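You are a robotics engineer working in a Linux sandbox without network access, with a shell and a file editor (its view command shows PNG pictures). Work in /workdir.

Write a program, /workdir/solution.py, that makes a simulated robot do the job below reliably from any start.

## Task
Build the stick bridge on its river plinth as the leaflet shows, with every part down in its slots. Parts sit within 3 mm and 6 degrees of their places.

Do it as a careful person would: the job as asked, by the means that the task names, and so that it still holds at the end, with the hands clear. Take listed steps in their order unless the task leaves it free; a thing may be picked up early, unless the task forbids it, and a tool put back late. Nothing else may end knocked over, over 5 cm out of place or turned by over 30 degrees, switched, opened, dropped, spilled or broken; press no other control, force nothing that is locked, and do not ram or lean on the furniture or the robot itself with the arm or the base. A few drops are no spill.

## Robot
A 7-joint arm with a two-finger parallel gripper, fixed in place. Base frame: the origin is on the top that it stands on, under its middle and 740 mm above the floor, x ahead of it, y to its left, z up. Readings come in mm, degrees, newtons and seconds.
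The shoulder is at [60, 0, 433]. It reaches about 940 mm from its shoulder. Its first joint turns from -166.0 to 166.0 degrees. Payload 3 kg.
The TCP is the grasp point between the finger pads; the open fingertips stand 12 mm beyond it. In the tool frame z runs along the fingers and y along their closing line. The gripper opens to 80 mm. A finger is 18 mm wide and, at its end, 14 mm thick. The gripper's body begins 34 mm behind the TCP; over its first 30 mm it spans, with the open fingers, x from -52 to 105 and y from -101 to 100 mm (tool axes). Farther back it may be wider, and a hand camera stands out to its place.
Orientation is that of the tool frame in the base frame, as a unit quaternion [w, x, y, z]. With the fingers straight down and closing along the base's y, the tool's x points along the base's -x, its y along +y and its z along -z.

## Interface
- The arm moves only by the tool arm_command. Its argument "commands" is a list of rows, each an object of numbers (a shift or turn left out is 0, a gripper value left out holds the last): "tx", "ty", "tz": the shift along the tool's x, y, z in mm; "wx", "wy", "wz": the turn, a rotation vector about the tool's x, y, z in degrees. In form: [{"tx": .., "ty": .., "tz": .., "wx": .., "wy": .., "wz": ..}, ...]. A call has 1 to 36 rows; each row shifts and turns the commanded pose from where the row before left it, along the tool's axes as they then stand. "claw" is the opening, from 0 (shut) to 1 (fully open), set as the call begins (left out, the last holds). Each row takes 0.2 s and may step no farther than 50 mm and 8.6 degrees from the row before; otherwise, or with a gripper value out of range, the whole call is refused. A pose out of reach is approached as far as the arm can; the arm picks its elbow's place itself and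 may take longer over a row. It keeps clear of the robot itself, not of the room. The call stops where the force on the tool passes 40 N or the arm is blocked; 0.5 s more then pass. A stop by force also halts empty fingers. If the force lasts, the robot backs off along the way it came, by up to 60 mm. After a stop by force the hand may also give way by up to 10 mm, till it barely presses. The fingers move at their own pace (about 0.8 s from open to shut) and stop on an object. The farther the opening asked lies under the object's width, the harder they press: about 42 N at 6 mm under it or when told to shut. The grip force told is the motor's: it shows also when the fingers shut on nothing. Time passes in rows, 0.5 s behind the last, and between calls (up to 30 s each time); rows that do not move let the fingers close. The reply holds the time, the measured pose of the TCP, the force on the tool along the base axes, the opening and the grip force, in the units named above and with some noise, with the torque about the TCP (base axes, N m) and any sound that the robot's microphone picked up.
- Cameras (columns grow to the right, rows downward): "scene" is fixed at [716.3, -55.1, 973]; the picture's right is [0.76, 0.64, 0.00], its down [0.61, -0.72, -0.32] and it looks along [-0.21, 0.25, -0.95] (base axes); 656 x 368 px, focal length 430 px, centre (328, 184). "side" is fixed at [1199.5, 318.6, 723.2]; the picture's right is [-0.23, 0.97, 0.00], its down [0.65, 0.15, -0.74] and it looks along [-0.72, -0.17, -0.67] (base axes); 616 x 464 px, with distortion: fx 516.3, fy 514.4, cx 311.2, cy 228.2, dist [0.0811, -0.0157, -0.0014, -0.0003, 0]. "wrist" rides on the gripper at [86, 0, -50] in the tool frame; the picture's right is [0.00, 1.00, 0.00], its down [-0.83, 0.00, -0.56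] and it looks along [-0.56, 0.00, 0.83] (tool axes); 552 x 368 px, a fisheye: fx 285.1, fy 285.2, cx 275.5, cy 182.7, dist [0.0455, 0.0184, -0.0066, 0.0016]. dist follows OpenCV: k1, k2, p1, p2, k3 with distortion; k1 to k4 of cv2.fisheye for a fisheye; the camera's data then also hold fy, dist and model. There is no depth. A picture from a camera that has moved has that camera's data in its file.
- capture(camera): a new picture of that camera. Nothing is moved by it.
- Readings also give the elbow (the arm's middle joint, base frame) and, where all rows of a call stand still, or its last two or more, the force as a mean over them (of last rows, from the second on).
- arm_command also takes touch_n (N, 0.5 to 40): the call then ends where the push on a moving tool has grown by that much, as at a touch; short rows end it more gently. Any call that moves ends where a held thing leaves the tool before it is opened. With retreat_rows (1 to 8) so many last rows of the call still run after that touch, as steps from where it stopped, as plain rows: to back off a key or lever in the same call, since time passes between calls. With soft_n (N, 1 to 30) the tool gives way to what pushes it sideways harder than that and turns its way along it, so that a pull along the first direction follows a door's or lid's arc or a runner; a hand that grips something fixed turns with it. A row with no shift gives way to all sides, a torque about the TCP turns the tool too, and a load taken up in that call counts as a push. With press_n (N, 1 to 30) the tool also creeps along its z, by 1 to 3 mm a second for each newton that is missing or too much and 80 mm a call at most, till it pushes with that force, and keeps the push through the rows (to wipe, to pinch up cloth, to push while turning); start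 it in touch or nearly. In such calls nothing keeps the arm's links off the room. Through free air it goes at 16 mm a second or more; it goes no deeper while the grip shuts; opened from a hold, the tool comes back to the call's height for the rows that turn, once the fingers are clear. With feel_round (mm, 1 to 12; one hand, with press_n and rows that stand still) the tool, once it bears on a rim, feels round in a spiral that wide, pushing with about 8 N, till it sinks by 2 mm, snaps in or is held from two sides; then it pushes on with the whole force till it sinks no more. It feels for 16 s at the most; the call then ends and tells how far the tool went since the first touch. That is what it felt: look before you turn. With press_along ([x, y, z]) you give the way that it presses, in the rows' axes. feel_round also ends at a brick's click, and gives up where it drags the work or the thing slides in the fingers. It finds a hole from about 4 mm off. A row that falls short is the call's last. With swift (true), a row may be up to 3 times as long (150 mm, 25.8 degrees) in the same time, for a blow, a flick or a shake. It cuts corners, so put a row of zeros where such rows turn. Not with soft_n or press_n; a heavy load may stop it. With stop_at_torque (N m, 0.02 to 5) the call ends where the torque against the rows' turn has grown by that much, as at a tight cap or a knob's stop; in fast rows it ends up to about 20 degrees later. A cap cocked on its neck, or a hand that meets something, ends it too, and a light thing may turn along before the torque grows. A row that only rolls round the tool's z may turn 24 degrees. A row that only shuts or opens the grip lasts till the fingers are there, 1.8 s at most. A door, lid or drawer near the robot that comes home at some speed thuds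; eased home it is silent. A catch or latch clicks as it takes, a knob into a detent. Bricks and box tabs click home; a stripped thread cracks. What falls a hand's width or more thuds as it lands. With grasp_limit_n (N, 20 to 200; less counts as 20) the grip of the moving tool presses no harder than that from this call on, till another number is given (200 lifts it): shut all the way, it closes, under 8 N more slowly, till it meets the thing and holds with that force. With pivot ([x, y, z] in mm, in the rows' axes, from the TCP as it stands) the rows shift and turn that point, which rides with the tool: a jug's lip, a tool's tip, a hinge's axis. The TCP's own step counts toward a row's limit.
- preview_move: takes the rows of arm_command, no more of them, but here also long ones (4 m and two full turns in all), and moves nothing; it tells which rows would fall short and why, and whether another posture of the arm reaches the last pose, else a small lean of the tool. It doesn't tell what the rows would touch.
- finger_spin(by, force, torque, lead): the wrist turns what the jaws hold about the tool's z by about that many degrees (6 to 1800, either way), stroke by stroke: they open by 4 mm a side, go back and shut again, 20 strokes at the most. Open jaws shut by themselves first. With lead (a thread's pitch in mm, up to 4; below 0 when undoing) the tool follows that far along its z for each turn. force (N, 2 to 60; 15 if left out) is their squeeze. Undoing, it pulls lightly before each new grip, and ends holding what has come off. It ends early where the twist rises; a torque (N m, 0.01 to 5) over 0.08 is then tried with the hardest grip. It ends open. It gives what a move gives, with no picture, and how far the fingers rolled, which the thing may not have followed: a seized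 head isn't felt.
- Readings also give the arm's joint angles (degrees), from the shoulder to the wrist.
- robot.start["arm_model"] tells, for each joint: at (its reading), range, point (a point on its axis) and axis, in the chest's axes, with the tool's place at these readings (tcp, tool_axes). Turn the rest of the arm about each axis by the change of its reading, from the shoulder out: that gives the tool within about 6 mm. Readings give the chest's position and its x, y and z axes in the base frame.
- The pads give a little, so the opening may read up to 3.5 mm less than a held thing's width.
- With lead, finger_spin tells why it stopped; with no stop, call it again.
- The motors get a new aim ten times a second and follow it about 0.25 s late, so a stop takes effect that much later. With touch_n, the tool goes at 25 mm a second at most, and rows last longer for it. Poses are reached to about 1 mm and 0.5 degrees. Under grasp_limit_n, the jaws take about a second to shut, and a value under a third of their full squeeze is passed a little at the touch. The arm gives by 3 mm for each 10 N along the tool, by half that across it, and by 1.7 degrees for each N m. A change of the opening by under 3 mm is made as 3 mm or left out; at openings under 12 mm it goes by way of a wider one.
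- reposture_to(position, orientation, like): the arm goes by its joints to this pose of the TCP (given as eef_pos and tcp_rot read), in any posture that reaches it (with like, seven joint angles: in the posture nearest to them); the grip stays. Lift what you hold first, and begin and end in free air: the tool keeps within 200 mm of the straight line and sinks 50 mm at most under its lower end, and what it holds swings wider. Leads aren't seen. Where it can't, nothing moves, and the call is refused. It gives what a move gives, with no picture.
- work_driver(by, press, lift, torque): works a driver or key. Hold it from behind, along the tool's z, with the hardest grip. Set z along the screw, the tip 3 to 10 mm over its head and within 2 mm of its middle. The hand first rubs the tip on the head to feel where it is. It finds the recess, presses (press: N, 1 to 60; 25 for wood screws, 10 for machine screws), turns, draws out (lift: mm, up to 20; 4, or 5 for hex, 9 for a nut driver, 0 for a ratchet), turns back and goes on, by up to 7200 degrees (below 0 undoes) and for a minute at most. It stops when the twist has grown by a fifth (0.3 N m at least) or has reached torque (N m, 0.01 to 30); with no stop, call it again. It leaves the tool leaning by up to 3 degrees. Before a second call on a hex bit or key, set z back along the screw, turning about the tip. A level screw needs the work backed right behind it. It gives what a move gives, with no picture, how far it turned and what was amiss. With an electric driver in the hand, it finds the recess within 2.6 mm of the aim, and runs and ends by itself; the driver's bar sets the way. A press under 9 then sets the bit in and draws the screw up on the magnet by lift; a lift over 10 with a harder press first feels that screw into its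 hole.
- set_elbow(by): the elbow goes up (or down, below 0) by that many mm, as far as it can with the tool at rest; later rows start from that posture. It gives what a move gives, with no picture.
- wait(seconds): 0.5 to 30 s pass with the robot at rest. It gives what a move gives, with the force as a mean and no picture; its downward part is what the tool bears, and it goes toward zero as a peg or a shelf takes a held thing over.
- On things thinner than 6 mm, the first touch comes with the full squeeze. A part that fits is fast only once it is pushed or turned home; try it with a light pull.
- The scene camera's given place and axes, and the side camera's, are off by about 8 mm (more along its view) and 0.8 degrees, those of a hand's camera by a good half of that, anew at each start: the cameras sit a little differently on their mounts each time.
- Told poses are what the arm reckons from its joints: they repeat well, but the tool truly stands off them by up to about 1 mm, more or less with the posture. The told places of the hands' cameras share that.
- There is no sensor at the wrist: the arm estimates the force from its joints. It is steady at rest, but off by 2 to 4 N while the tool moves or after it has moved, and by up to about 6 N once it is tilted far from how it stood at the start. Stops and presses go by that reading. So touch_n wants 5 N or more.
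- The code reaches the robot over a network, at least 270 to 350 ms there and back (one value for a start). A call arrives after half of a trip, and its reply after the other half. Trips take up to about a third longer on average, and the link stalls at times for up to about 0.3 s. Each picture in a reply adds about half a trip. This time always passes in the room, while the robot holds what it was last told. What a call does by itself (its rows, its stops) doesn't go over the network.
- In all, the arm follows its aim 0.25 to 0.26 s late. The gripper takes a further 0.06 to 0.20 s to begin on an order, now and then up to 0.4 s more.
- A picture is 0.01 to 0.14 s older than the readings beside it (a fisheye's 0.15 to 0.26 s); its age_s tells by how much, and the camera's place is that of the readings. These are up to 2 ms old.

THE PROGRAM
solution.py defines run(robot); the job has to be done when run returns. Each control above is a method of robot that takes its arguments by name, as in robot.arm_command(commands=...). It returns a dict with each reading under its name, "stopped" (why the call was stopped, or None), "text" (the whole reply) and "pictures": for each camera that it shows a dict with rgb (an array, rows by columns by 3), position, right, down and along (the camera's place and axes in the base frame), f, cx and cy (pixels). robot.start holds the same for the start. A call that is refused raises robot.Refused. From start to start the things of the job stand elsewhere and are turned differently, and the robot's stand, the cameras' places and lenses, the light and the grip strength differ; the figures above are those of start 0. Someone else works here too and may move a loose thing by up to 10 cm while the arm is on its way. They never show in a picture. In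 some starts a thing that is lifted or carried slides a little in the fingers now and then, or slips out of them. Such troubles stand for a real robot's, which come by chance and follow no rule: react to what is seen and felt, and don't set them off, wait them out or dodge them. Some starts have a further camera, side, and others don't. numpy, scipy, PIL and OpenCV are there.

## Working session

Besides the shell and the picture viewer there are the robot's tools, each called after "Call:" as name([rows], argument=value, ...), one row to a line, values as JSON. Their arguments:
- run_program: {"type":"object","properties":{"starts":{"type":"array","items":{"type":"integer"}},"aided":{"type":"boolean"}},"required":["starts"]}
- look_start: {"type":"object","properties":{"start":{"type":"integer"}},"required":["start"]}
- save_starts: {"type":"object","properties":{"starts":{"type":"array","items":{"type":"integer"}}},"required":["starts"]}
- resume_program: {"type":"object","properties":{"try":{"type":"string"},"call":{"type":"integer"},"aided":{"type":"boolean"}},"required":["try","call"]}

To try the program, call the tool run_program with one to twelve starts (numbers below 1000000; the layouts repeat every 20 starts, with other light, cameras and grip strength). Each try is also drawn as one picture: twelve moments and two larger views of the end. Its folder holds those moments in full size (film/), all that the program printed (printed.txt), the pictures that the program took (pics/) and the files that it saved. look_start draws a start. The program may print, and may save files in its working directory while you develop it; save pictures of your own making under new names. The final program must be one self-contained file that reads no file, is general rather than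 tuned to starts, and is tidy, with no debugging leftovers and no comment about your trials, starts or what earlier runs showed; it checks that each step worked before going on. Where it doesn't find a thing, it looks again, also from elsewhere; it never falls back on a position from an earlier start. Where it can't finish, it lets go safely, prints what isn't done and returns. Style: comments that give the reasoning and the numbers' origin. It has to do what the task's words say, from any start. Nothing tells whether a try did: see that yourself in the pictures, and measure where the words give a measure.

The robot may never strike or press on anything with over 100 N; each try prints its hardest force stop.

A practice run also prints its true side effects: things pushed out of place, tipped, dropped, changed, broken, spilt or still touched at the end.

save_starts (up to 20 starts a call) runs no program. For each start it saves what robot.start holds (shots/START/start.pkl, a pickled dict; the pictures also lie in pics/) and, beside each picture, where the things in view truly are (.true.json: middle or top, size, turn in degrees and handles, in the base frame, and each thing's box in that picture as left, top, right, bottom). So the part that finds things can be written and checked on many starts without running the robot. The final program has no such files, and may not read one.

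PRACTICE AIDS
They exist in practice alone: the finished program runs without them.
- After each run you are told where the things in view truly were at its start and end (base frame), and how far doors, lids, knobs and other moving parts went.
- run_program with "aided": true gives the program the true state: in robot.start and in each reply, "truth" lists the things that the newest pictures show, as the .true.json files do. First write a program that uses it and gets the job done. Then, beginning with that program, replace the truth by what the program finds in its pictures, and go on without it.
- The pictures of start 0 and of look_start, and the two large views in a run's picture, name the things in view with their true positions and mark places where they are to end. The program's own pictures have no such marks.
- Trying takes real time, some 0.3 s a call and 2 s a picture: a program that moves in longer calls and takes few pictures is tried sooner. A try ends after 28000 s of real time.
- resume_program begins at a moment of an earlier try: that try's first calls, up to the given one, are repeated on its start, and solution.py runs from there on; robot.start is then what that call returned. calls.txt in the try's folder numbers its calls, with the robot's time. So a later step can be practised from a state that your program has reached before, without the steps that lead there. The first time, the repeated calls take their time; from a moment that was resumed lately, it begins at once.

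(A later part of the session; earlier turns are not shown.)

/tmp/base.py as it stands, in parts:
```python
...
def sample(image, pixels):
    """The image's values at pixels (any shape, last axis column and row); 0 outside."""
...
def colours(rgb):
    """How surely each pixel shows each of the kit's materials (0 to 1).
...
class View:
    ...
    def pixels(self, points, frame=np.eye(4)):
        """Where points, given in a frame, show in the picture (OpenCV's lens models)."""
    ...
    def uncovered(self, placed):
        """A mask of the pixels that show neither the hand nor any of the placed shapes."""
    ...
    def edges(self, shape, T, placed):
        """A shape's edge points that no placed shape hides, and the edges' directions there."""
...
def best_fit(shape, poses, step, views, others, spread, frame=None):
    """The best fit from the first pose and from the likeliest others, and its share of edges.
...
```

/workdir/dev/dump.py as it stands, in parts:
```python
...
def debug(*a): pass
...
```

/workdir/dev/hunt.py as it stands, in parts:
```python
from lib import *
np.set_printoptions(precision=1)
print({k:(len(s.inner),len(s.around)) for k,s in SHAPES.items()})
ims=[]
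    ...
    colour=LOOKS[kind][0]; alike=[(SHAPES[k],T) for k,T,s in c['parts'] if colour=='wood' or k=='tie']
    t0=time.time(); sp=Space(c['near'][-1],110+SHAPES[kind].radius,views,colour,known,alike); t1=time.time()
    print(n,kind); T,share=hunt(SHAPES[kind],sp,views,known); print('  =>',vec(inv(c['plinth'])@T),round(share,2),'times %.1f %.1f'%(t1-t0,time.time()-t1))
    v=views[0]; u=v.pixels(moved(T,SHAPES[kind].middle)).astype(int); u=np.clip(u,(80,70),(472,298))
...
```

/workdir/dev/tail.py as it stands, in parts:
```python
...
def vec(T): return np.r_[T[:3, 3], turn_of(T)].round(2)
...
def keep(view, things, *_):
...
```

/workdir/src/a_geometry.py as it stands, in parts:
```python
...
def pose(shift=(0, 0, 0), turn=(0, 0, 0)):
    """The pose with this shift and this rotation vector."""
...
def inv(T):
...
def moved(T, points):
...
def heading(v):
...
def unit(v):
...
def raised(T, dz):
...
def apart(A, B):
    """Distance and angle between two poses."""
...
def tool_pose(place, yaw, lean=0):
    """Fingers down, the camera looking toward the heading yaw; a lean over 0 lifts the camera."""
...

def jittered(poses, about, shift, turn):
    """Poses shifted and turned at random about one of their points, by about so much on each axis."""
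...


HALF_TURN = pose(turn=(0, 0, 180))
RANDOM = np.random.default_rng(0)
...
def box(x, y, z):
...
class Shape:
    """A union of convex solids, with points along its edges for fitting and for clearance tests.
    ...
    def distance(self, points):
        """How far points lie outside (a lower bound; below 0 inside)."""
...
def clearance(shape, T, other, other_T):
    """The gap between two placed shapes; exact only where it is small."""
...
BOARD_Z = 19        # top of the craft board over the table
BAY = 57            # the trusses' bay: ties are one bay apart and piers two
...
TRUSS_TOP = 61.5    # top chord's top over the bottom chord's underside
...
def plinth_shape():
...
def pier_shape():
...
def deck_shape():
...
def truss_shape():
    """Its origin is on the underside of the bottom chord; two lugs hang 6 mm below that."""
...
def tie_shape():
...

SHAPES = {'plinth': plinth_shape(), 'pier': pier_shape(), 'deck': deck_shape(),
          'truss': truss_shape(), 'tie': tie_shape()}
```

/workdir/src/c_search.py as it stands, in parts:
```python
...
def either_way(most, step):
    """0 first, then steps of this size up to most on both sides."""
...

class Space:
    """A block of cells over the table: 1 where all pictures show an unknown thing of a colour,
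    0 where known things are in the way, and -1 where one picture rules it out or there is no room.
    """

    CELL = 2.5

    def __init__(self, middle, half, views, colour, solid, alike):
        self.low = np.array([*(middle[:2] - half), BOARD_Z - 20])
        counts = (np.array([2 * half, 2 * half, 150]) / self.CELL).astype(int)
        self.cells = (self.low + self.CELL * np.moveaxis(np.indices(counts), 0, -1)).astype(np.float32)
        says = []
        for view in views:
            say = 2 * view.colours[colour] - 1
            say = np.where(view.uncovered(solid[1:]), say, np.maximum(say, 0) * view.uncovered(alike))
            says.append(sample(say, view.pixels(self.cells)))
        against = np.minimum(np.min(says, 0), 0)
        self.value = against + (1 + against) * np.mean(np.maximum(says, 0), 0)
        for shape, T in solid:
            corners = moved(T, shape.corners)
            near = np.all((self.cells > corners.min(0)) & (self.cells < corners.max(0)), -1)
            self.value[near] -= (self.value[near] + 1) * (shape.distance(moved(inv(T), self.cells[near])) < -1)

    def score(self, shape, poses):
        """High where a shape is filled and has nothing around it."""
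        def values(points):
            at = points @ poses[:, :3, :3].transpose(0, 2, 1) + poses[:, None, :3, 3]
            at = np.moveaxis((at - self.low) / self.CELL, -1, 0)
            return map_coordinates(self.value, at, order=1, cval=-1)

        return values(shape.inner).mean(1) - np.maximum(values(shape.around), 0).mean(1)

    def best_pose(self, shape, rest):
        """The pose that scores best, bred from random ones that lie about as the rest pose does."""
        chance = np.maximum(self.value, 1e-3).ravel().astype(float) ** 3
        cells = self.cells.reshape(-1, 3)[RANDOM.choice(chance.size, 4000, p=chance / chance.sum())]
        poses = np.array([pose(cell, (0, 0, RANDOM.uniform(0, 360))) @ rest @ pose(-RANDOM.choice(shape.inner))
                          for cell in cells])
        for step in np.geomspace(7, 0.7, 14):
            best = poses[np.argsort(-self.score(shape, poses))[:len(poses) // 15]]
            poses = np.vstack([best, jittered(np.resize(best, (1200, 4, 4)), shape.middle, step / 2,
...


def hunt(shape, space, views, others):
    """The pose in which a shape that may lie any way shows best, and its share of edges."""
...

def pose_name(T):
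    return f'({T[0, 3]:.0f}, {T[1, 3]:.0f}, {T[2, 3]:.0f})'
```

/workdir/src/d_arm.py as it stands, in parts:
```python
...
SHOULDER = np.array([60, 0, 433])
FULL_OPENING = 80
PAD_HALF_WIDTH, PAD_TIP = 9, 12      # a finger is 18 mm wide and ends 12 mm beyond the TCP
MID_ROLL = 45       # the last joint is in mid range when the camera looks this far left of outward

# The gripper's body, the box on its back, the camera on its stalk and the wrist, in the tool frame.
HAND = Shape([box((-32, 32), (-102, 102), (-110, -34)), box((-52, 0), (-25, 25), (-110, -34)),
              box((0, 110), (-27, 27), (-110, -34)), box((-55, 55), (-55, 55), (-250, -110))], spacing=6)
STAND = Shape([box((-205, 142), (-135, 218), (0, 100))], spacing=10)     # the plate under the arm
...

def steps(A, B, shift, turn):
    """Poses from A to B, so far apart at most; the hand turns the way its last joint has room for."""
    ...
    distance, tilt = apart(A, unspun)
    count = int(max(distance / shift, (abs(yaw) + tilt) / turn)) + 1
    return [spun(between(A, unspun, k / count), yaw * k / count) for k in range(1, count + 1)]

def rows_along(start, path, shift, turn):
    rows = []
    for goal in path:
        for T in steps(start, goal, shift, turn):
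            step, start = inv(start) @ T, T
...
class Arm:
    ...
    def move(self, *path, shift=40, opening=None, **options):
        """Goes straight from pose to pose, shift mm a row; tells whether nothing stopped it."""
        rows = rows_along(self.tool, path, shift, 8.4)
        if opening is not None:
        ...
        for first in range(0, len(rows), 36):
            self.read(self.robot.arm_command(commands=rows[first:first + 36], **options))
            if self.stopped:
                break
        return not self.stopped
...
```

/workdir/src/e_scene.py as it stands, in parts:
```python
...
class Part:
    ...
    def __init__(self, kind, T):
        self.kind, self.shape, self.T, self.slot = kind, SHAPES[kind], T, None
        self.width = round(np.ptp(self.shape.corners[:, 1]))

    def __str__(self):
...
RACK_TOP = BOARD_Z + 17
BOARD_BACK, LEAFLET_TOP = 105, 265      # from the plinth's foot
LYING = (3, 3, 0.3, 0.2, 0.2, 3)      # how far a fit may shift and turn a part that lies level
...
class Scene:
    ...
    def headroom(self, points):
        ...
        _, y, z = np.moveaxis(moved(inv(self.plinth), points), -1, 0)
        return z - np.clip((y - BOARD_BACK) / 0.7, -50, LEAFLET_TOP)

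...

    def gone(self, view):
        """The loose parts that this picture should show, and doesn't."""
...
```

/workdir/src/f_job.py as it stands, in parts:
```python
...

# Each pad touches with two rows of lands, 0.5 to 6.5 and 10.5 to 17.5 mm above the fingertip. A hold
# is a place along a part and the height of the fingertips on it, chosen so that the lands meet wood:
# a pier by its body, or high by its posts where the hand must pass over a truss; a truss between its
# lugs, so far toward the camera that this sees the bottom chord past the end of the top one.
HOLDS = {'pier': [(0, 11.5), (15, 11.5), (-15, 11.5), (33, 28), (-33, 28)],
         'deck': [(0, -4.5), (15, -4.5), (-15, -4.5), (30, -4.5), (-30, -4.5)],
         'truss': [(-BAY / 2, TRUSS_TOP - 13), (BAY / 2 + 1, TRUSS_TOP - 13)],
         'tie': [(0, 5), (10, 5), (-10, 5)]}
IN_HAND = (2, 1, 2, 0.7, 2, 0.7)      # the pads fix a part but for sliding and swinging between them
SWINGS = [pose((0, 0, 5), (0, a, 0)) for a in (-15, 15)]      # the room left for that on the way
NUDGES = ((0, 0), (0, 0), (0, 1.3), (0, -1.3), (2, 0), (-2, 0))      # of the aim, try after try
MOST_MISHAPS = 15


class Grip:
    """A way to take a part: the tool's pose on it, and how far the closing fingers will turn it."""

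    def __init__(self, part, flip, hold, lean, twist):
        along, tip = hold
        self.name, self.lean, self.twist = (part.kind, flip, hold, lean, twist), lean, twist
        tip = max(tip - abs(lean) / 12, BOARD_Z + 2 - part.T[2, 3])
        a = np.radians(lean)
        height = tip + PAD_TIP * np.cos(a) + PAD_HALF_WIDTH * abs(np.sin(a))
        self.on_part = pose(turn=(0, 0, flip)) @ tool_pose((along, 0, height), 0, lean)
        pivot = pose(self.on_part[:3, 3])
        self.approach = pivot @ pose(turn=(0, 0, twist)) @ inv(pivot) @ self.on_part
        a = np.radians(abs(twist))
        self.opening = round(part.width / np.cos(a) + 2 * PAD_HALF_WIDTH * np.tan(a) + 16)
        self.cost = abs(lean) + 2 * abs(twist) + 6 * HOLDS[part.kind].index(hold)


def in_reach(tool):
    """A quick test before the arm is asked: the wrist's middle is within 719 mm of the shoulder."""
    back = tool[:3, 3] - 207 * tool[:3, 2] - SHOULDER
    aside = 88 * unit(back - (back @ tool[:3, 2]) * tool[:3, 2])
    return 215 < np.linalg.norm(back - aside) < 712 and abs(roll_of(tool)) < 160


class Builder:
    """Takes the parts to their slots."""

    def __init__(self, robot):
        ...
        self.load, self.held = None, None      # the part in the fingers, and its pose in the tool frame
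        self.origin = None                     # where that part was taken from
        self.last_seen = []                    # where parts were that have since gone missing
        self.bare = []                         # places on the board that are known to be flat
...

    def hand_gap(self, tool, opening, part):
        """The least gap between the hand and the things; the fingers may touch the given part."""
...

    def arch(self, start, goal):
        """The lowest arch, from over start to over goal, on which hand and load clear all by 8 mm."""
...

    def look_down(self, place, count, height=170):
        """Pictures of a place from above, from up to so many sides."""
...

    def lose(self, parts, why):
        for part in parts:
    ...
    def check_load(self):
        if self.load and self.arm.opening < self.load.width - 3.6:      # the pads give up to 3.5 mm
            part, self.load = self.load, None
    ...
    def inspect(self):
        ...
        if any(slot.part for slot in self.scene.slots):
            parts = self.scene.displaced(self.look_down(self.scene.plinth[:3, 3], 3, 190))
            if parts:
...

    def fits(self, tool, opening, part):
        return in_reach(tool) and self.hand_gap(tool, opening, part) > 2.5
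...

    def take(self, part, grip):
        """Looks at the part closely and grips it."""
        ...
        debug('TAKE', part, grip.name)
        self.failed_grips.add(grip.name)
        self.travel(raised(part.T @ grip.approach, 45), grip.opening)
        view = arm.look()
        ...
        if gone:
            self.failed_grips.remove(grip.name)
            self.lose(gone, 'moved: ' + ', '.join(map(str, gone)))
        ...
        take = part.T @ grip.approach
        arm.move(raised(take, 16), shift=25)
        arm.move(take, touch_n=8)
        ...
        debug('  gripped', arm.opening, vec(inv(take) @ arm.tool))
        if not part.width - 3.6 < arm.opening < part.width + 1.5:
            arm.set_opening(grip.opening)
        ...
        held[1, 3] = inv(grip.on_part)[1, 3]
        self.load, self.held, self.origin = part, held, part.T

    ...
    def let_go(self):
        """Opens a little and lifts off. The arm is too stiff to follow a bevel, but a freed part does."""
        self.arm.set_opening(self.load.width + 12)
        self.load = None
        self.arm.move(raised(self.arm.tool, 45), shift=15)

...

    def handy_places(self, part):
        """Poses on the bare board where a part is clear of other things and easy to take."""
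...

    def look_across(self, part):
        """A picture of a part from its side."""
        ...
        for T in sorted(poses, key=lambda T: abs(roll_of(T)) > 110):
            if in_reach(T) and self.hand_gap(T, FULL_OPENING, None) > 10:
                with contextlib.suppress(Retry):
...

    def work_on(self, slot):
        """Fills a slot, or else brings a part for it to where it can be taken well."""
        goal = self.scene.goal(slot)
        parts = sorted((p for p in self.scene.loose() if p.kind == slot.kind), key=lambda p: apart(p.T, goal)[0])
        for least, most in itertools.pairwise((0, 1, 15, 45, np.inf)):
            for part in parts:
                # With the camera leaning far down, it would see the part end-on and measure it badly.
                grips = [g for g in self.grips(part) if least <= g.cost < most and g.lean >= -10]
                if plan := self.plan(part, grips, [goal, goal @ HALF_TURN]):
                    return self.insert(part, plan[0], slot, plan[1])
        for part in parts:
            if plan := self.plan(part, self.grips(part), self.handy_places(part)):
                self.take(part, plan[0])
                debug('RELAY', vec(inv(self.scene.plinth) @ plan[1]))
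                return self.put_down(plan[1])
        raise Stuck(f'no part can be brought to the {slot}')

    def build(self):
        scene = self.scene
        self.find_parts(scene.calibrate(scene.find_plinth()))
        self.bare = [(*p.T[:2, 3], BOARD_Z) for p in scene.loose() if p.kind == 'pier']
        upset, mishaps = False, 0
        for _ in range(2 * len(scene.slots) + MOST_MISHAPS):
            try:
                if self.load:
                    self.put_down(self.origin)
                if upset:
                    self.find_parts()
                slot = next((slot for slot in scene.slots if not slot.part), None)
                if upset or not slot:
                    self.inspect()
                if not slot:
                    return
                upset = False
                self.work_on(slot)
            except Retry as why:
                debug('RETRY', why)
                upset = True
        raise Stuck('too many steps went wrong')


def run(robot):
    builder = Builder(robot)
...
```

```bash
cd /workdir; grep -h -m1 "\] parts" runs/021_*/debug.txt runs/019_*/debug.txt | cut -c1-6 | tr '\n' ' '; python3 - <<'E'
p='src/a_geometry.py'; s=open(p).read()
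s=s.replace('''SHAPES = {'plinth': plinth_shape(), 'pier': pier_shape(), 'deck': deck_shape(),
          'truss': truss_shape(), 'tie': tie_shape()}''','''SHAPES = {'plinth': plinth_shape(), 'pier': pier_shape(), 'deck': deck_shape(),
          'truss': truss_shape(), 'tie': tie_shape()}
BOARD = Shape([box((-370, 370), (-195, 105), (-BOARD_Z, 0))], spacing=10)      # in the plinth's frame''')
open(p,'w').write(s)

p='src/c_search.py'; s=open(p).read()
a=s.index('class Space:'); b=s.index('def pose_name')
s=s[:a]+'''class Space:
    """A block of cells over the table, for finding a part that may lie in any way.

    A cell is 1 where all pictures show the part's colour, and -1 where one picture rules it out or
    where there is no room. Pixels that a known part of that colour covers have no say.
    """

    CELL = 2.5

    def __init__(self, middle, half, views, colour, alike, unlike, ground):
        self.low = np.array([*(middle[:2] - half), 0])
        counts = (np.array([2 * half, 2 * half, 150]) / self.CELL).astype(int)
        self.cells = (self.low + self.CELL * np.moveaxis(np.indices(counts), 0, -1)).astype(np.float32)
        self.views, self.solid = views, [*alike, *unlike, *ground]
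        says = []
        for view in views:
            say = (2 * view.colours[colour] - 1) * view.uncovered(alike)
            says.append(sample(np.where(view.uncovered(unlike), say, say.clip(0)), view.pixels(self.cells)))
        against = np.min(says, 0).clip(-1, 0)
        self.value = against + (1 + against) * np.mean(np.clip(says, 0, 1), 0)
        for shape, T in self.solid:
            corners = moved(T, shape.corners)
            near = np.all((self.cells > corners.min(0)) & (self.cells < corners.max(0)), -1)
            inside = shape.distance(moved(inv(T), self.cells[near])) < -1
            self.value[near] = np.where(inside, -1, self.value[near])

    def score(self, shape, poses):
        """High where a shape is filled and has nothing around it."""
        def values(points):
            at = points @ poses[:, :3, :3].transpose(0, 2, 1) + poses[:, None, :3, 3]
            at = np.moveaxis((at - self.low) / self.CELL, -1, 0)
            return map_coordinates(self.value, at, order=1, cval=-1)

        return values(shape.inner).mean(1) - values(shape.around).clip(0).mean(1)

    def breed(self, shape, rest):
        """A pose that scores well, bred from random ones that begin with the turn rest."""
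        chance = self.value.clip(0.001).ravel().astype(float) ** 3
        cells = self.cells.reshape(-1, 3)[RANDOM.choice(chance.size, 4000, p=chance / chance.sum())]
        poses = np.array([pose(cell, (0, 0, RANDOM.uniform(0, 360))) @ rest @ pose(-RANDOM.choice(shape.inner))
                          for cell in cells])
        for step in np.geomspace(4, 0.4, 14):
            best = poses[np.argsort(-self.score(shape, poses))[:len(poses) // 15]]
            poses = np.vstack([best, jittered(shape, np.resize(best, (1200, 4, 4)), step)])
        return poses[0]

    def rests(self, shape, T):
        """Whether a shape neither cuts into things nor floats higher than a rack would hold it."""
        gaps = [clearance(shape, T, *thing) for thing in self.solid]
        return -4 < min(moved(T, shape.corners)[:, 2].min(), *gaps) < 10

    def polish(self, shape, T):
        near = jittered(shape, np.array([T] * 3000), 2)
        slid = [T @ pose((x, 0, 0)) for x in either_way(0.15 * shape.radius, 1)]
        T, share = best_fit(shape, [*slid, *near], 1.5, self.views, self.solid, (3, 3, 3, 4, 4, 4))
        return T, share * self.rests(shape, T)

    def find(self, shape):
        """The pose in which a shape shows best, and its share of edges.

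        The colours bring it near. Which side is down they can hardly tell, but the edges can.
        """
        found = []
        for turn in ((0, 0, 0), (90, 0, 0), (-90, 0, 0), (180, 0, 0), (0, 90, 0)):
            found.append(self.polish(shape, self.breed(shape, pose(turn=turn))))
            debug('   hunt', turn, vec(found[-1][0]), found[-1][1])
        T, _ = max(found, key=lambda fitted: fitted[1])
        flipped = [T @ pose(shape.middle) @ pose(turn=(a, 0, 0)) @ pose(-shape.middle) for a in (0, 180)]
        return max((*found, *(self.polish(shape, T) for T in flipped)), key=lambda fitted: fitted[1])


'''+s[b:]
s=s.replace('''class Space:''','''def jittered(shape, poses, step):
    """Poses of a shape, shifted and turned at random so that its corners move by about step mm."""
    size = shape.high - shape.middle
    levers = np.hypot(np.roll(size, 1), np.roll(size, 2))
    jitter = np.tile(np.eye(4), (len(poses), 1, 1))
    jitter[:, :3, :3] = Rotation.from_rotvec(RANDOM.normal(0, step / levers, (len(poses), 3))).as_matrix()
    jitter[:, :3, 3] = RANDOM.normal(0, step, (len(poses), 3))
    return poses @ pose(shape.middle) @ jitter @ pose(-shape.middle)


class Space:''')
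open(p,'w').write(s)
p='src/a_geometry.py'; s=open(p).read()
a=s.index('def jittered'); b=s.index('HALF_TURN = ')
s=s[:a]+s[b:]
open(p,'w').write(s)

p='src/d_arm.py'; s=open(p).read()
s=s.replace('''def steps(A, B, shift, turn):''','''def steps(A, B, shift, turn, sink=np.inf):''')
s=s.replace("count = int(max(distance / shift, (abs(yaw) + tilt) / turn)) + 1","count = int(max(distance / shift, (abs(yaw) + tilt) / turn, (A[2, 3] - B[2, 3]) / sink)) + 1")
s=s.replace('''def rows_along(start, path, shift, turn):''','''def rows_along(start, path, *limits):''').replace("for T in steps(start, goal, shift, turn):","for T in steps(start, goal, *limits):")
s=s.replace('''        rows = rows_along(self.tool, path, shift, 8.4)''','''        rows = rows_along(self.tool, path, shift, 8.4, MOST_SINK)''')
s=s.replace('''            self.read(self.robot.arm_command(commands=rows[first:first + 36], **options))
            if self.stopped:
                break''','''            reply = self.robot.arm_command(commands=rows[first:first + 36], **options)
            self.read(reply)
            if self.stopped or 'out of reach' in reply['text']:
                break''')
s=s.replace('''
# The gripper's body, the box''','''# A stop at 40 N takes effect up to 0.35 s late, and the arm pushes with 3.3 N a mm: coming down by
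# 7 mm a row, it can't get over 80 N on a thing that it doesn't know of.
MOST_SINK = 7

# The gripper's body, the box''')
open(p,'w').write(s)

p='src/e_scene.py'; s=open(p).read()
s=s.replace('''        self.kind, self.shape, self.T, self.slot = kind, SHAPES[kind], T, None
        self.width = round(np.ptp(self.shape.corners[:, 1]))
''','''        self.kind, self.shape, self.T, self.slot = kind, SHAPES[kind], T, None
''')
s=s.replace("BOARD_BACK, LEAFLET_TOP = 105, 265      # from the plinth's foot","LEAFLET_TOP = 265")
s=s.replace("(y - BOARD_BACK) / 0.7","(y - BOARD.high[1]) / 0.7")
s=s.replace('''    def gone(self, view):''','''    def hunt(self, kind, place, views):
        """Adds a part that lies in any way near a place; tells whether there was one."""
        shape, colour = SHAPES[kind], LOOKS[kind][0]
        alike = [p for p in self.parts if colour == 'wood' or p.kind == kind]       # ties are wood too
        space = Space(place, 120 + shape.radius, views, colour, [(p.shape, p.T) for p in alike],
                      [(p.shape, p.T) for p in self.parts if p not in alike],
                      [(SHAPES['plinth'], self.plinth), (BOARD, self.plinth)])
        T, share = space.find(shape)
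        debug('HUNT', kind, vec(inv(self.plinth) @ T), share)
        for view in views:
            keep(view, [*self.placed(), (shape, T)])
        if share > SURE:
            self.parts.append(Part(kind, T if T[2, 1] > 0 else T @ HALF_TURN))
        return share > SURE

    def gone(self, view):''')
open(p,'w').write(s)

p='src/f_job.py'; s=open(p).read()
a=s.index('# Each pad touches'); b=s.index('def in_reach')
s=s[:a]+'''# Each pad touches with two rows of lands, 0.5 to 6.5 and 10.5 to 17.5 mm above the fingertip. A hold
# is a place along a part and the height of the fingertips on it, chosen so that the lands meet wood:
# a pier by its body, or high by its posts where the hand must pass over a truss; a truss between its
# lugs, so far toward the camera that this sees the bottom chord past the end of the top one. A third
# number is for a part that has fallen over: the turn about its length that puts it as it lies.
HOLDS = {'pier': [(0, 11.5), (15, 11.5), (-15, 11.5), (33, 28), (-33, 28), (30, 11.5), (-30, 11.5),
                  (33, -8, 90), (-33, -8, 90), (25, -18.5, 180), (-25, -18.5, 180)],
         'deck': [(0, -4.5), (15, -4.5), (-15, -4.5), (0, 3), (30, -4.5), (-30, -4.5), (35, 3), (-35, 3)],
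         'truss': [(-BAY / 2, TRUSS_TOP - 13), (BAY / 2 + 1, TRUSS_TOP - 13)],
         'tie': [(0, 5), (10, 5), (-10, 5), (33, 5), (-33, 5)]}
IN_HAND = (2, 1, 2, 0.7, 2, 0.7)      # the pads fix a part but for sliding and swinging between them
SWINGS = [pose((0, 0, 5), (0, a, 0)) for a in (-15, 15)]      # the room left for that on the way
NUDGES = ((0, 0), (0, 0), (0, 1.3), (0, -1.3), (2, 0), (-2, 0))      # of the aim, try after try
MOST_STEPS = 40


class Grip:
    """A way to take a part: the tool's pose on it, and how far the closing fingers will turn it."""

    def __init__(self, kind, hold, flip, lean, twist):
        along, tip, roll = (*hold, 0)[:3]
        self.name = kind, hold, flip, lean, twist
        self.lean, self.twist, self.from_above = lean, twist, not roll
        lying = pose(turn=(roll, 0, 0))
        sides = moved(lying, SHAPES[kind].corners)[:, 1]
        self.width = round(np.ptp(sides))
        a = np.radians(lean)
        height = tip - abs(lean) / 12 * (tip > 4) + PAD_TIP * np.cos(a) + PAD_HALF_WIDTH * abs(np.sin(a))
        frame = inv(lying) @ pose((0, sides.max() - self.width / 2, 0), (0, 0, flip))
        self.on_part, self.approach = (frame @ tool_pose((along, 0, height), yaw, lean) for yaw in (0, twist))
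        a = np.radians(abs(twist))
        self.opening = round(self.width / np.cos(a) + 2 * PAD_HALF_WIDTH * np.tan(a) + 16)
        self.cost = abs(lean) + 2 * abs(twist) + 6 * HOLDS[kind].index(hold)


@functools.cache
def grips(kind):
    """All grips of a kind of part. Only a tie is light and low enough to be turned by the fingers."""
    choices = itertools.product(HOLDS[kind], (0, 180), either_way(40, 10), either_way(45 * (kind == 'tie'), 15))
    every = (Grip(kind, *choice) for choice in choices)
    return [grip for grip in every if clearance(HAND, grip.approach, SHAPES[kind], np.eye(4)) > 3]


def backed(tool, distance):
    """The pose this far up from a part that is between the fingers, along the faces of the pads."""
    return pose(distance * unit((0, 0, 1) - tool[2, 1] * tool[:3, 1])) @ tool


'''+s[b:]
s=s.replace('''        self.origin = None                     # where that part was taken from
''','''        self.grip, self.origin = None, None    # how that part was taken, and from where
''')
a=s.index('    def hand_gap'); b=s.index('    def arch')
s=s[:a]+'''    def fits(self, tool, opening, part=None, gap=2.5):
        """Whether the arm may get to a pose with a gap to all things; the fingers may touch the part."""
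        skin = moved(tool, HAND.skin)
        if tool[2, 2] > -0.25 or abs(tool[2, 1]) > 0.6 or skin[:, 2].min() < gap or not in_reach(tool):
            return False
        scene, pads = self.scene, fingers(opening)
        return scene.headroom(skin).min() > gap and moved(tool, pads.corners)[:, 2].min() > 1 \\
            and clearance(HAND, tool, BOARD, scene.plinth) > gap and clearance(pads, tool, BOARD, scene.plinth) > 1 \\
            and all(clearance(shape, tool, *other) > gap
                    for other in [*scene.placed(part), (STAND, np.eye(4))] for shape in (HAND, pads))

'''+s[b:]
a=s.index('    def look_down'); b=s.index('    def lose')
s=s[:a]+'''    def look_round(self, place, height=170, count=4):
        """Pictures of a place from above, from up to so many sides."""
        arm, views = self.arm, []
        arm.move(raised(arm.tool, max(height - arm.tool[2, 3], 0)), opening=FULL_OPENING)
        # Where the arm can't stand over the place, it looks from nearer the plinth.
        stands = [(pose((*(place + (self.scene.plinth[:3, 3] - place) * share)[:2], height)), back, lean)
                  for share, back, lean in ((0, 45, 0), (0, 0, 20), (0.25, 0, 20), (0.5, 0, 20))]
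        first = roll_of(arm.tool)
        for roll in sorted((-135, -45, 45, 135), key=lambda roll: abs(roll - first)):
            yaw = heading(place - SHOULDER) + MID_ROLL + roll
            poses = (at @ pose(turn=(0, 0, yaw)) @ tool_pose((-back, 0, 0), 0, lean) for at, back, lean in stands)
            T = next((T for T in poses if self.fits(T, FULL_OPENING, gap=10) and arm.reaches([T])), None)
            if T is not None and len(views) < count:
                with contextlib.suppress(Retry):
                    self.travel(T)
                views.append(arm.look())
        return views

    # Keeping track.

    def on_board(self, *xs):
        return [moved(self.scene.plinth, np.array([x, BOARD.middle[1], 0])) for x in xs]

    def find_kit(self, views):
        """Finds the parts where the kit has laid them out, upright and level."""
        for count in (1, 3):
            if any(map(self.scene.missing, LOOKS)):
                for place in self.on_board(230, -230):
                    views += self.look_round(place, 200, count)
                for kind in LOOKS:
                    self.scene.search(kind, views)
        self.bare = [p.T[:3, 3] for p in self.scene.loose() if p.kind == 'pier']
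        debug('parts', *self.scene.loose())

    def find_strays(self):
        """Finds the missing parts: where they were last, or else anywhere on the board.

        Nothing is carried while a part is missing, for it may lie just where the load is to go.
        """
        scene = self.scene
        places, self.last_seen = self.last_seen + self.on_board(0, 150, -150, 300, -300), []
        for place in places:
            views = self.look_round(place) if any(map(scene.missing, LOOKS)) else []
            for kind in LOOKS:
                while views and scene.missing(kind) and scene.hunt(kind, place, views):
                    pass
        for kind in LOOKS:
            if scene.missing(kind):
                raise Stuck(f'a {kind} was not found')

'''+s[b:]
s=s.replace("self.arm.opening < self.load.width - 3.6","self.arm.opening < self.grip.width - 3.6")
s=s.replace("self.look_down(self.scene.plinth[:3, 3], 3, 190)","self.look_round(self.scene.plinth[:3, 3], 200)")
a=s.index('    def fits(self, tool, opening, part):'); b=s.index('    def take')
s=s[:a]+'''    def ways(self, part, start, stages, costs=(0, np.inf)):
        """The grips that take a part from a pose to one of the first stage's, and that pose.

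        From there it must be possible to go on through the later stages; the last one is the slot.
        """
        goals, *later = stages
        goes_on = functools.cache(lambda k: not later or any(self.ways(part, goals[k], later)))
        for grip in sorted(grips(part.kind), key=lambda g: g.cost + abs(roll_of(start @ g.approach)) / 20):
            take = start @ grip.approach
            # With the camera leaning far down, it would see the part end-on and measure it badly.
            suits = later or grip.from_above and grip.lean >= -10
            if suits and costs[0] <= grip.cost < costs[1] and grip not in self.failed_grips \\
                    and self.fits(take, grip.opening, part):
                puts = [goal @ grip.on_part for goal in goals]
                for k in np.argsort([abs(roll_of(put) - roll_of(take) / 2) for put in puts]):
                    if self.fits(puts[k], grip.width + 12, part, 8 if later else 2.5) and goes_on(k):
                        yield grip, goals[k]

    def plan(self, part, stages, costs=(0, np.inf)):
        """The first of those ways that the arm says it can go."""
        for grip, group in itertools.groupby(self.ways(part, part.T, stages, costs), lambda way: way[0]):
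            take = part.T @ grip.approach
            down_and_up = [backed(take, 60), take, raised(take, 60)]
            for _, goal in itertools.islice(group, 4):
                put = goal @ grip.on_part
                if self.arm.reaches([*down_and_up, raised(put, 60), put]):
                    return grip, goal
                if not self.arm.reaches(down_and_up):
                    break
        return None

    def places(self, part, *turns):
        """Poses on the bare board where a part with one of these turns is clear of other things."""
        shape, poses = part.shape, []
        for place, yaw, turn in itertools.product(self.bare, range(0, 360, 30), turns):
            T = pose(place, (0, 0, heading(self.scene.plinth[:3, 0]) + yaw)) @ pose(turn=turn) @ pose(-shape.middle)
            T = raised(T, BOARD_Z - moved(T, shape.corners)[:, 2].min())
            if all(clearance(shape, T, *other) > 10 for other in self.scene.placed(part)):
                poses.append(T)
        return poses

'''+s[b:]
s=s.replace("self.failed_grips.add(grip.name)","self.failed_grips.add(grip)").replace("self.failed_grips.remove(grip.name)","self.failed_grips.remove(grip)")
s=s.replace("self.travel(raised(part.T @ grip.approach, 45), grip.opening)","self.travel(backed(part.T @ grip.approach, 45), grip.opening)")
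s=s.replace("arm.move(raised(take, 16), shift=25)","arm.move(backed(take, 16))")
s=s.replace("if not part.width - 3.6 < arm.opening < part.width + 1.5:","if not grip.width - 3.6 < arm.opening < grip.width + 1.5:")
s=s.replace("self.load, self.held, self.origin = part, held, part.T","self.load, self.held, self.grip, self.origin = part, held, grip, part.T")
s=s.replace("self.arm.set_opening(self.load.width + 12)","self.arm.set_opening(self.grip.width + 12)")
s=s.replace("self.arm.move(raised(self.arm.tool, 45), shift=15)","self.arm.move(backed(self.arm.tool, 45), shift=15)")
a=s.index('    def handy_places'); b=s.index('    def look_across')
s=s[:a]+s[b:]
s=s.replace("if in_reach(T) and self.hand_gap(T, FULL_OPENING, None) > 10:","if self.fits(T, FULL_OPENING, gap=10):")
a=s.index('    def work_on'); b=s.index('def run(robot)')
s=s[:a]+'''    def work_on(self, slot):
        """Fills a slot, or else brings a part for it a stage nearer to where it can be taken well."""
        scene, goal = self.scene, self.scene.goal(slot)
        parts = sorted((p for p in scene.loose() if p.kind == slot.kind), key=lambda p: apart(p.T, goal)[0])
        # A part that has fallen on to the plinth or the bridge is in the way of the others.
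        parts = [p for p in parts if any(clearance(p.shape, p.T, *b) < 15 for b in scene.built())] or parts
        stages = [[goal, goal @ HALF_TURN]]
        for costs, part in itertools.product(itertools.pairwise((0, 1, 15, 45, np.inf)), parts):
            if plan := self.plan(part, stages, costs):
                return self.insert(part, plan[0], slot, plan[1])
        # The hand can turn a part over only about its closing line, so a pier that lies on its side
        # is first stood on its end. A truss doesn't stand on the bare board.
        for count, part in itertools.product((1, 2), parts if slot.kind != 'truss' else []):
            upright, on_end = self.places(part, (0, 0, 0)), self.places(part, (0, 90, 0), (0, -90, 0))
            if plan := self.plan(part, [on_end, upright][-count:] + stages):
                self.take(part, plan[0])
                debug('RELAY', plan[0].name, vec(inv(self.scene.plinth) @ plan[1]))
                return self.put_down(plan[1])
        raise Stuck(f'no part can be brought to the {slot}')

    def build(self):
        scene, upset = self.scene, False
        self.find_kit(scene.calibrate(scene.find_plinth()))
        for _ in range(MOST_STEPS):
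            try:
                if self.load:
                    self.put_down(self.origin)
                self.find_strays()
                slot = next((slot for slot in scene.slots if not slot.part), None)
                if upset or not slot:
                    self.inspect()
                if not slot:
                    return
                upset = False
                self.work_on(slot)
            except Retry as why:
                debug('RETRY', why)
                upset = True
        raise Stuck('too many steps went wrong')


'''+s[b:]
open(p,'w').write(s)

p='dev/hunt.py'; s=open(p).read()
s=s.replace("sp=Space(c['near'][-1],110+SHAPES[kind].radius,views,colour,known,alike)","sp=Space(c['near'][-1],120+SHAPES[kind].radius,views,colour,alike,[(SHAPES[k],T) for k,T,s in c['parts'] if not(colour=='wood' or k=='tie')],[known[0],(BOARD,c['plinth'])])")
s=s.replace("hunt(SHAPES[kind],sp,views,known)","sp.find(SHAPES[kind])").replace("np.set_printoptions(precision=1)","np.set_printoptions(precision=1)\ndef debug(*a): print('%.2f'%a[-1],end=' ')")
open(p,'w').write(s)
E
./mk.sh; cd dev; python3 hunt.py 2 021_start61_45 021_start62_99 021_start66_49 014_start22_48 021_start75_48 019_start41_100 021_start69_163 021_start69_22
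```

```text
[19] p [19] p [19] p [19] p [19] p [19] p [19] p [19] p [20] p [19] p [19] p [19] p [19] p [19] p [19] p [19] p [19] p [20] p 1491 solution.py
{'plinth': (150, 150), 'pier': (150, 150), 'deck': (150, 150), 'truss': (150, 150), 'tie': (150, 150)}
021_start61_45 pier
   hunt (0, 0, 0) [461.8 289.4  28.9  -0.6   0.3 123.6] 0.63
   hunt (90, 0, 0) [612.1 136.6  84.9 114.6  79.5  81.9] 0.00
   hunt (-90, 0, 0) [461.8 289.5  28.9  -0.6   0.2 123.6] 0.63
   hunt (180, 0, 0) [461.8 289.4  58.9  84.  157.4  -1.2] 0.61
   hunt (0, 90, 0) [558.1 128.2  63.6 -60.9  75.5   6.6] 0.00
  => [  -1.7  -17.3   10.     0.4    0.4 -101.3] 0.63 times 0.4 5.1
021_start62_99 pier
   hunt (0, 0, 0) [577.  316.6  29.9 -16.4  -9.7 -53.5] 0.00
   hunt (90, 0, 0) [585.  326.3  60.4 129.  -74.5 -13.7] 0.36
   hunt (-90, 0, 0) [664.4 215.9 114.7 -38.9 -12.7  42.9] 0.00
   hunt (180, 0, 0) [578.5 322.   60.3  92.9 154.    0.6] 0.53
   hunt (0, 90, 0) [707.  172.6  58.8 -67.   65.   59. ] 0.06
  => [116.2 -23.9  10.4  -0.5  -0.2  73.3] 0.81 times 0.3 5.1
021_start66_49 pier
   hunt (0, 0, 0) [ 520.2 -150.8   29.5   -0.1   -0.1 -117.2] 0.75
   hunt (90, 0, 0) [ 528.8 -150.2   53.5   83.1 -121.   -36.1] 0.00
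   hunt (-90, 0, 0) [ 508.4 -281.4  131.4  -90.4   -3.3   -0.4] 0.00
   hunt (180, 0, 0) [ 518.2 -155.1   60.7 -150.5  -88.9   -9.9] 0.51
   hunt (0, 90, 0) [ 499.5 -187.9   64.6  -62.8   92.5   40.9] 0.00
  => [   0.1  -40.2   10.7   -0.    -0.2 -117.4] 0.76 times 0.2 5.2
014_start22_48 pier
   hunt (0, 0, 0) [532.3 208.8  26.1  13.8  -0.5  90.9] 0.80
   hunt (90, 0, 0) [600.  156.8 124.3  56.1  20.7  49.7] 0.00
   hunt (-90, 0, 0) [593.8 113.5 133.7 -87.3 -36.7  34.5] 0.00
   hunt (180, 0, 0) [ 536.8  204.2   55.8 -117.4 -119.8   -0.1] 0.00
   hunt (0, 90, 0) [664.6  59.4  39.4 -66.5  67.3  74.2] 0.06
  => [  3.8 -68.1   7.3  11.6  -5.4  46. ] 0.8 times 0.4 5.0
021_start75_48 pier
   hunt (0, 0, 0) [529.6 291.6  19.   -0.1  -0.1   0.6] 0.78
   hunt (90, 0, 0) [663.6 439.2  16.4 103.4   3.4  -1.9] 0.00
   hunt (-90, 0, 0) [ 529.5  291.7   19.     0.1   -0.1 -179.4] 0.78
   hunt (180, 0, 0) [ 528.2  291.7   49.  -179.7   -1.     0.1] 0.00
   hunt (0, 90, 0) [ 496.7  442.1   37.4 -105.9   -5.   144.2] 0.10
  => [  -0.9 -131.9   -0.1   -0.2    0.3 -179.9] 0.78 times 0.3 4.9
019_start41_100 deck
   hunt (0, 0, 0) [339.3 105.3  27.1  -2.    0.7 -46. ] 0.57
   hunt (90, 0, 0) [349.5 118.1  55.9 102.5 -49.9 -26. ] 0.38
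   hunt (-90, 0, 0) [ 350.5  116.3   54.9  -50.8 -119.3   83.6] 0.33
   hunt (180, 0, 0) [ 340.   105.    35.1  -70.1 -165.     3. ] 0.50
   hunt (0, 90, 0) [183.3 276.1  86.1  68.   63.2 -72.5] 0.11
  => [215.9  27.5   8.1  -1.5  -1.8  89.1] 0.57 times 0.4 5.0
021_start69_163 truss
   hunt (0, 0, 0) [547.7 197.2   3.6  -1.8  -4.7  93.9] 0.04
   hunt (90, 0, 0) [536.9  90.2  51.5  90.1 -95.6 -49.4] 0.08
   hunt (-90, 0, 0) [ 468.7   57.4   34.3 -100.6  100.4  -40. ] 0.00
   hunt (180, 0, 0) [ 549.   147.1   67.2 -120.9 -125.3    4.6] 0.04
   hunt (0, 90, 0) [544.5 258.9  23.6  61.6  73.5 -73.8] 0.00
  => [-332.4 -226.3   -4.     5.7  -74.1  153.9] 0.13 times 0.7 6.9
021_start69_22 pier
   hunt (0, 0, 0) [340.4 268.5  17.7  -0.6  -0.2  94.8] 0.81
   hunt (90, 0, 0) [500.3 171.7   3.2  50.1  49.   80.4] 0.00
   hunt (-90, 0, 0) [553.2 176.1   6.9 -74.4 -69.9  68. ] 0.00
   hunt (180, 0, 0) [ 340.1  268.2   47.9 -120.5 -130.8   -4. ] 0.00
   hunt (0, 90, 0) [338.  280.8  46.7  43.   54.1 -78.1] 0.00
  => [-151.5  -78.5   -1.2   -0.4    0.3    5.1] 0.81 times 0.2 4.7
```

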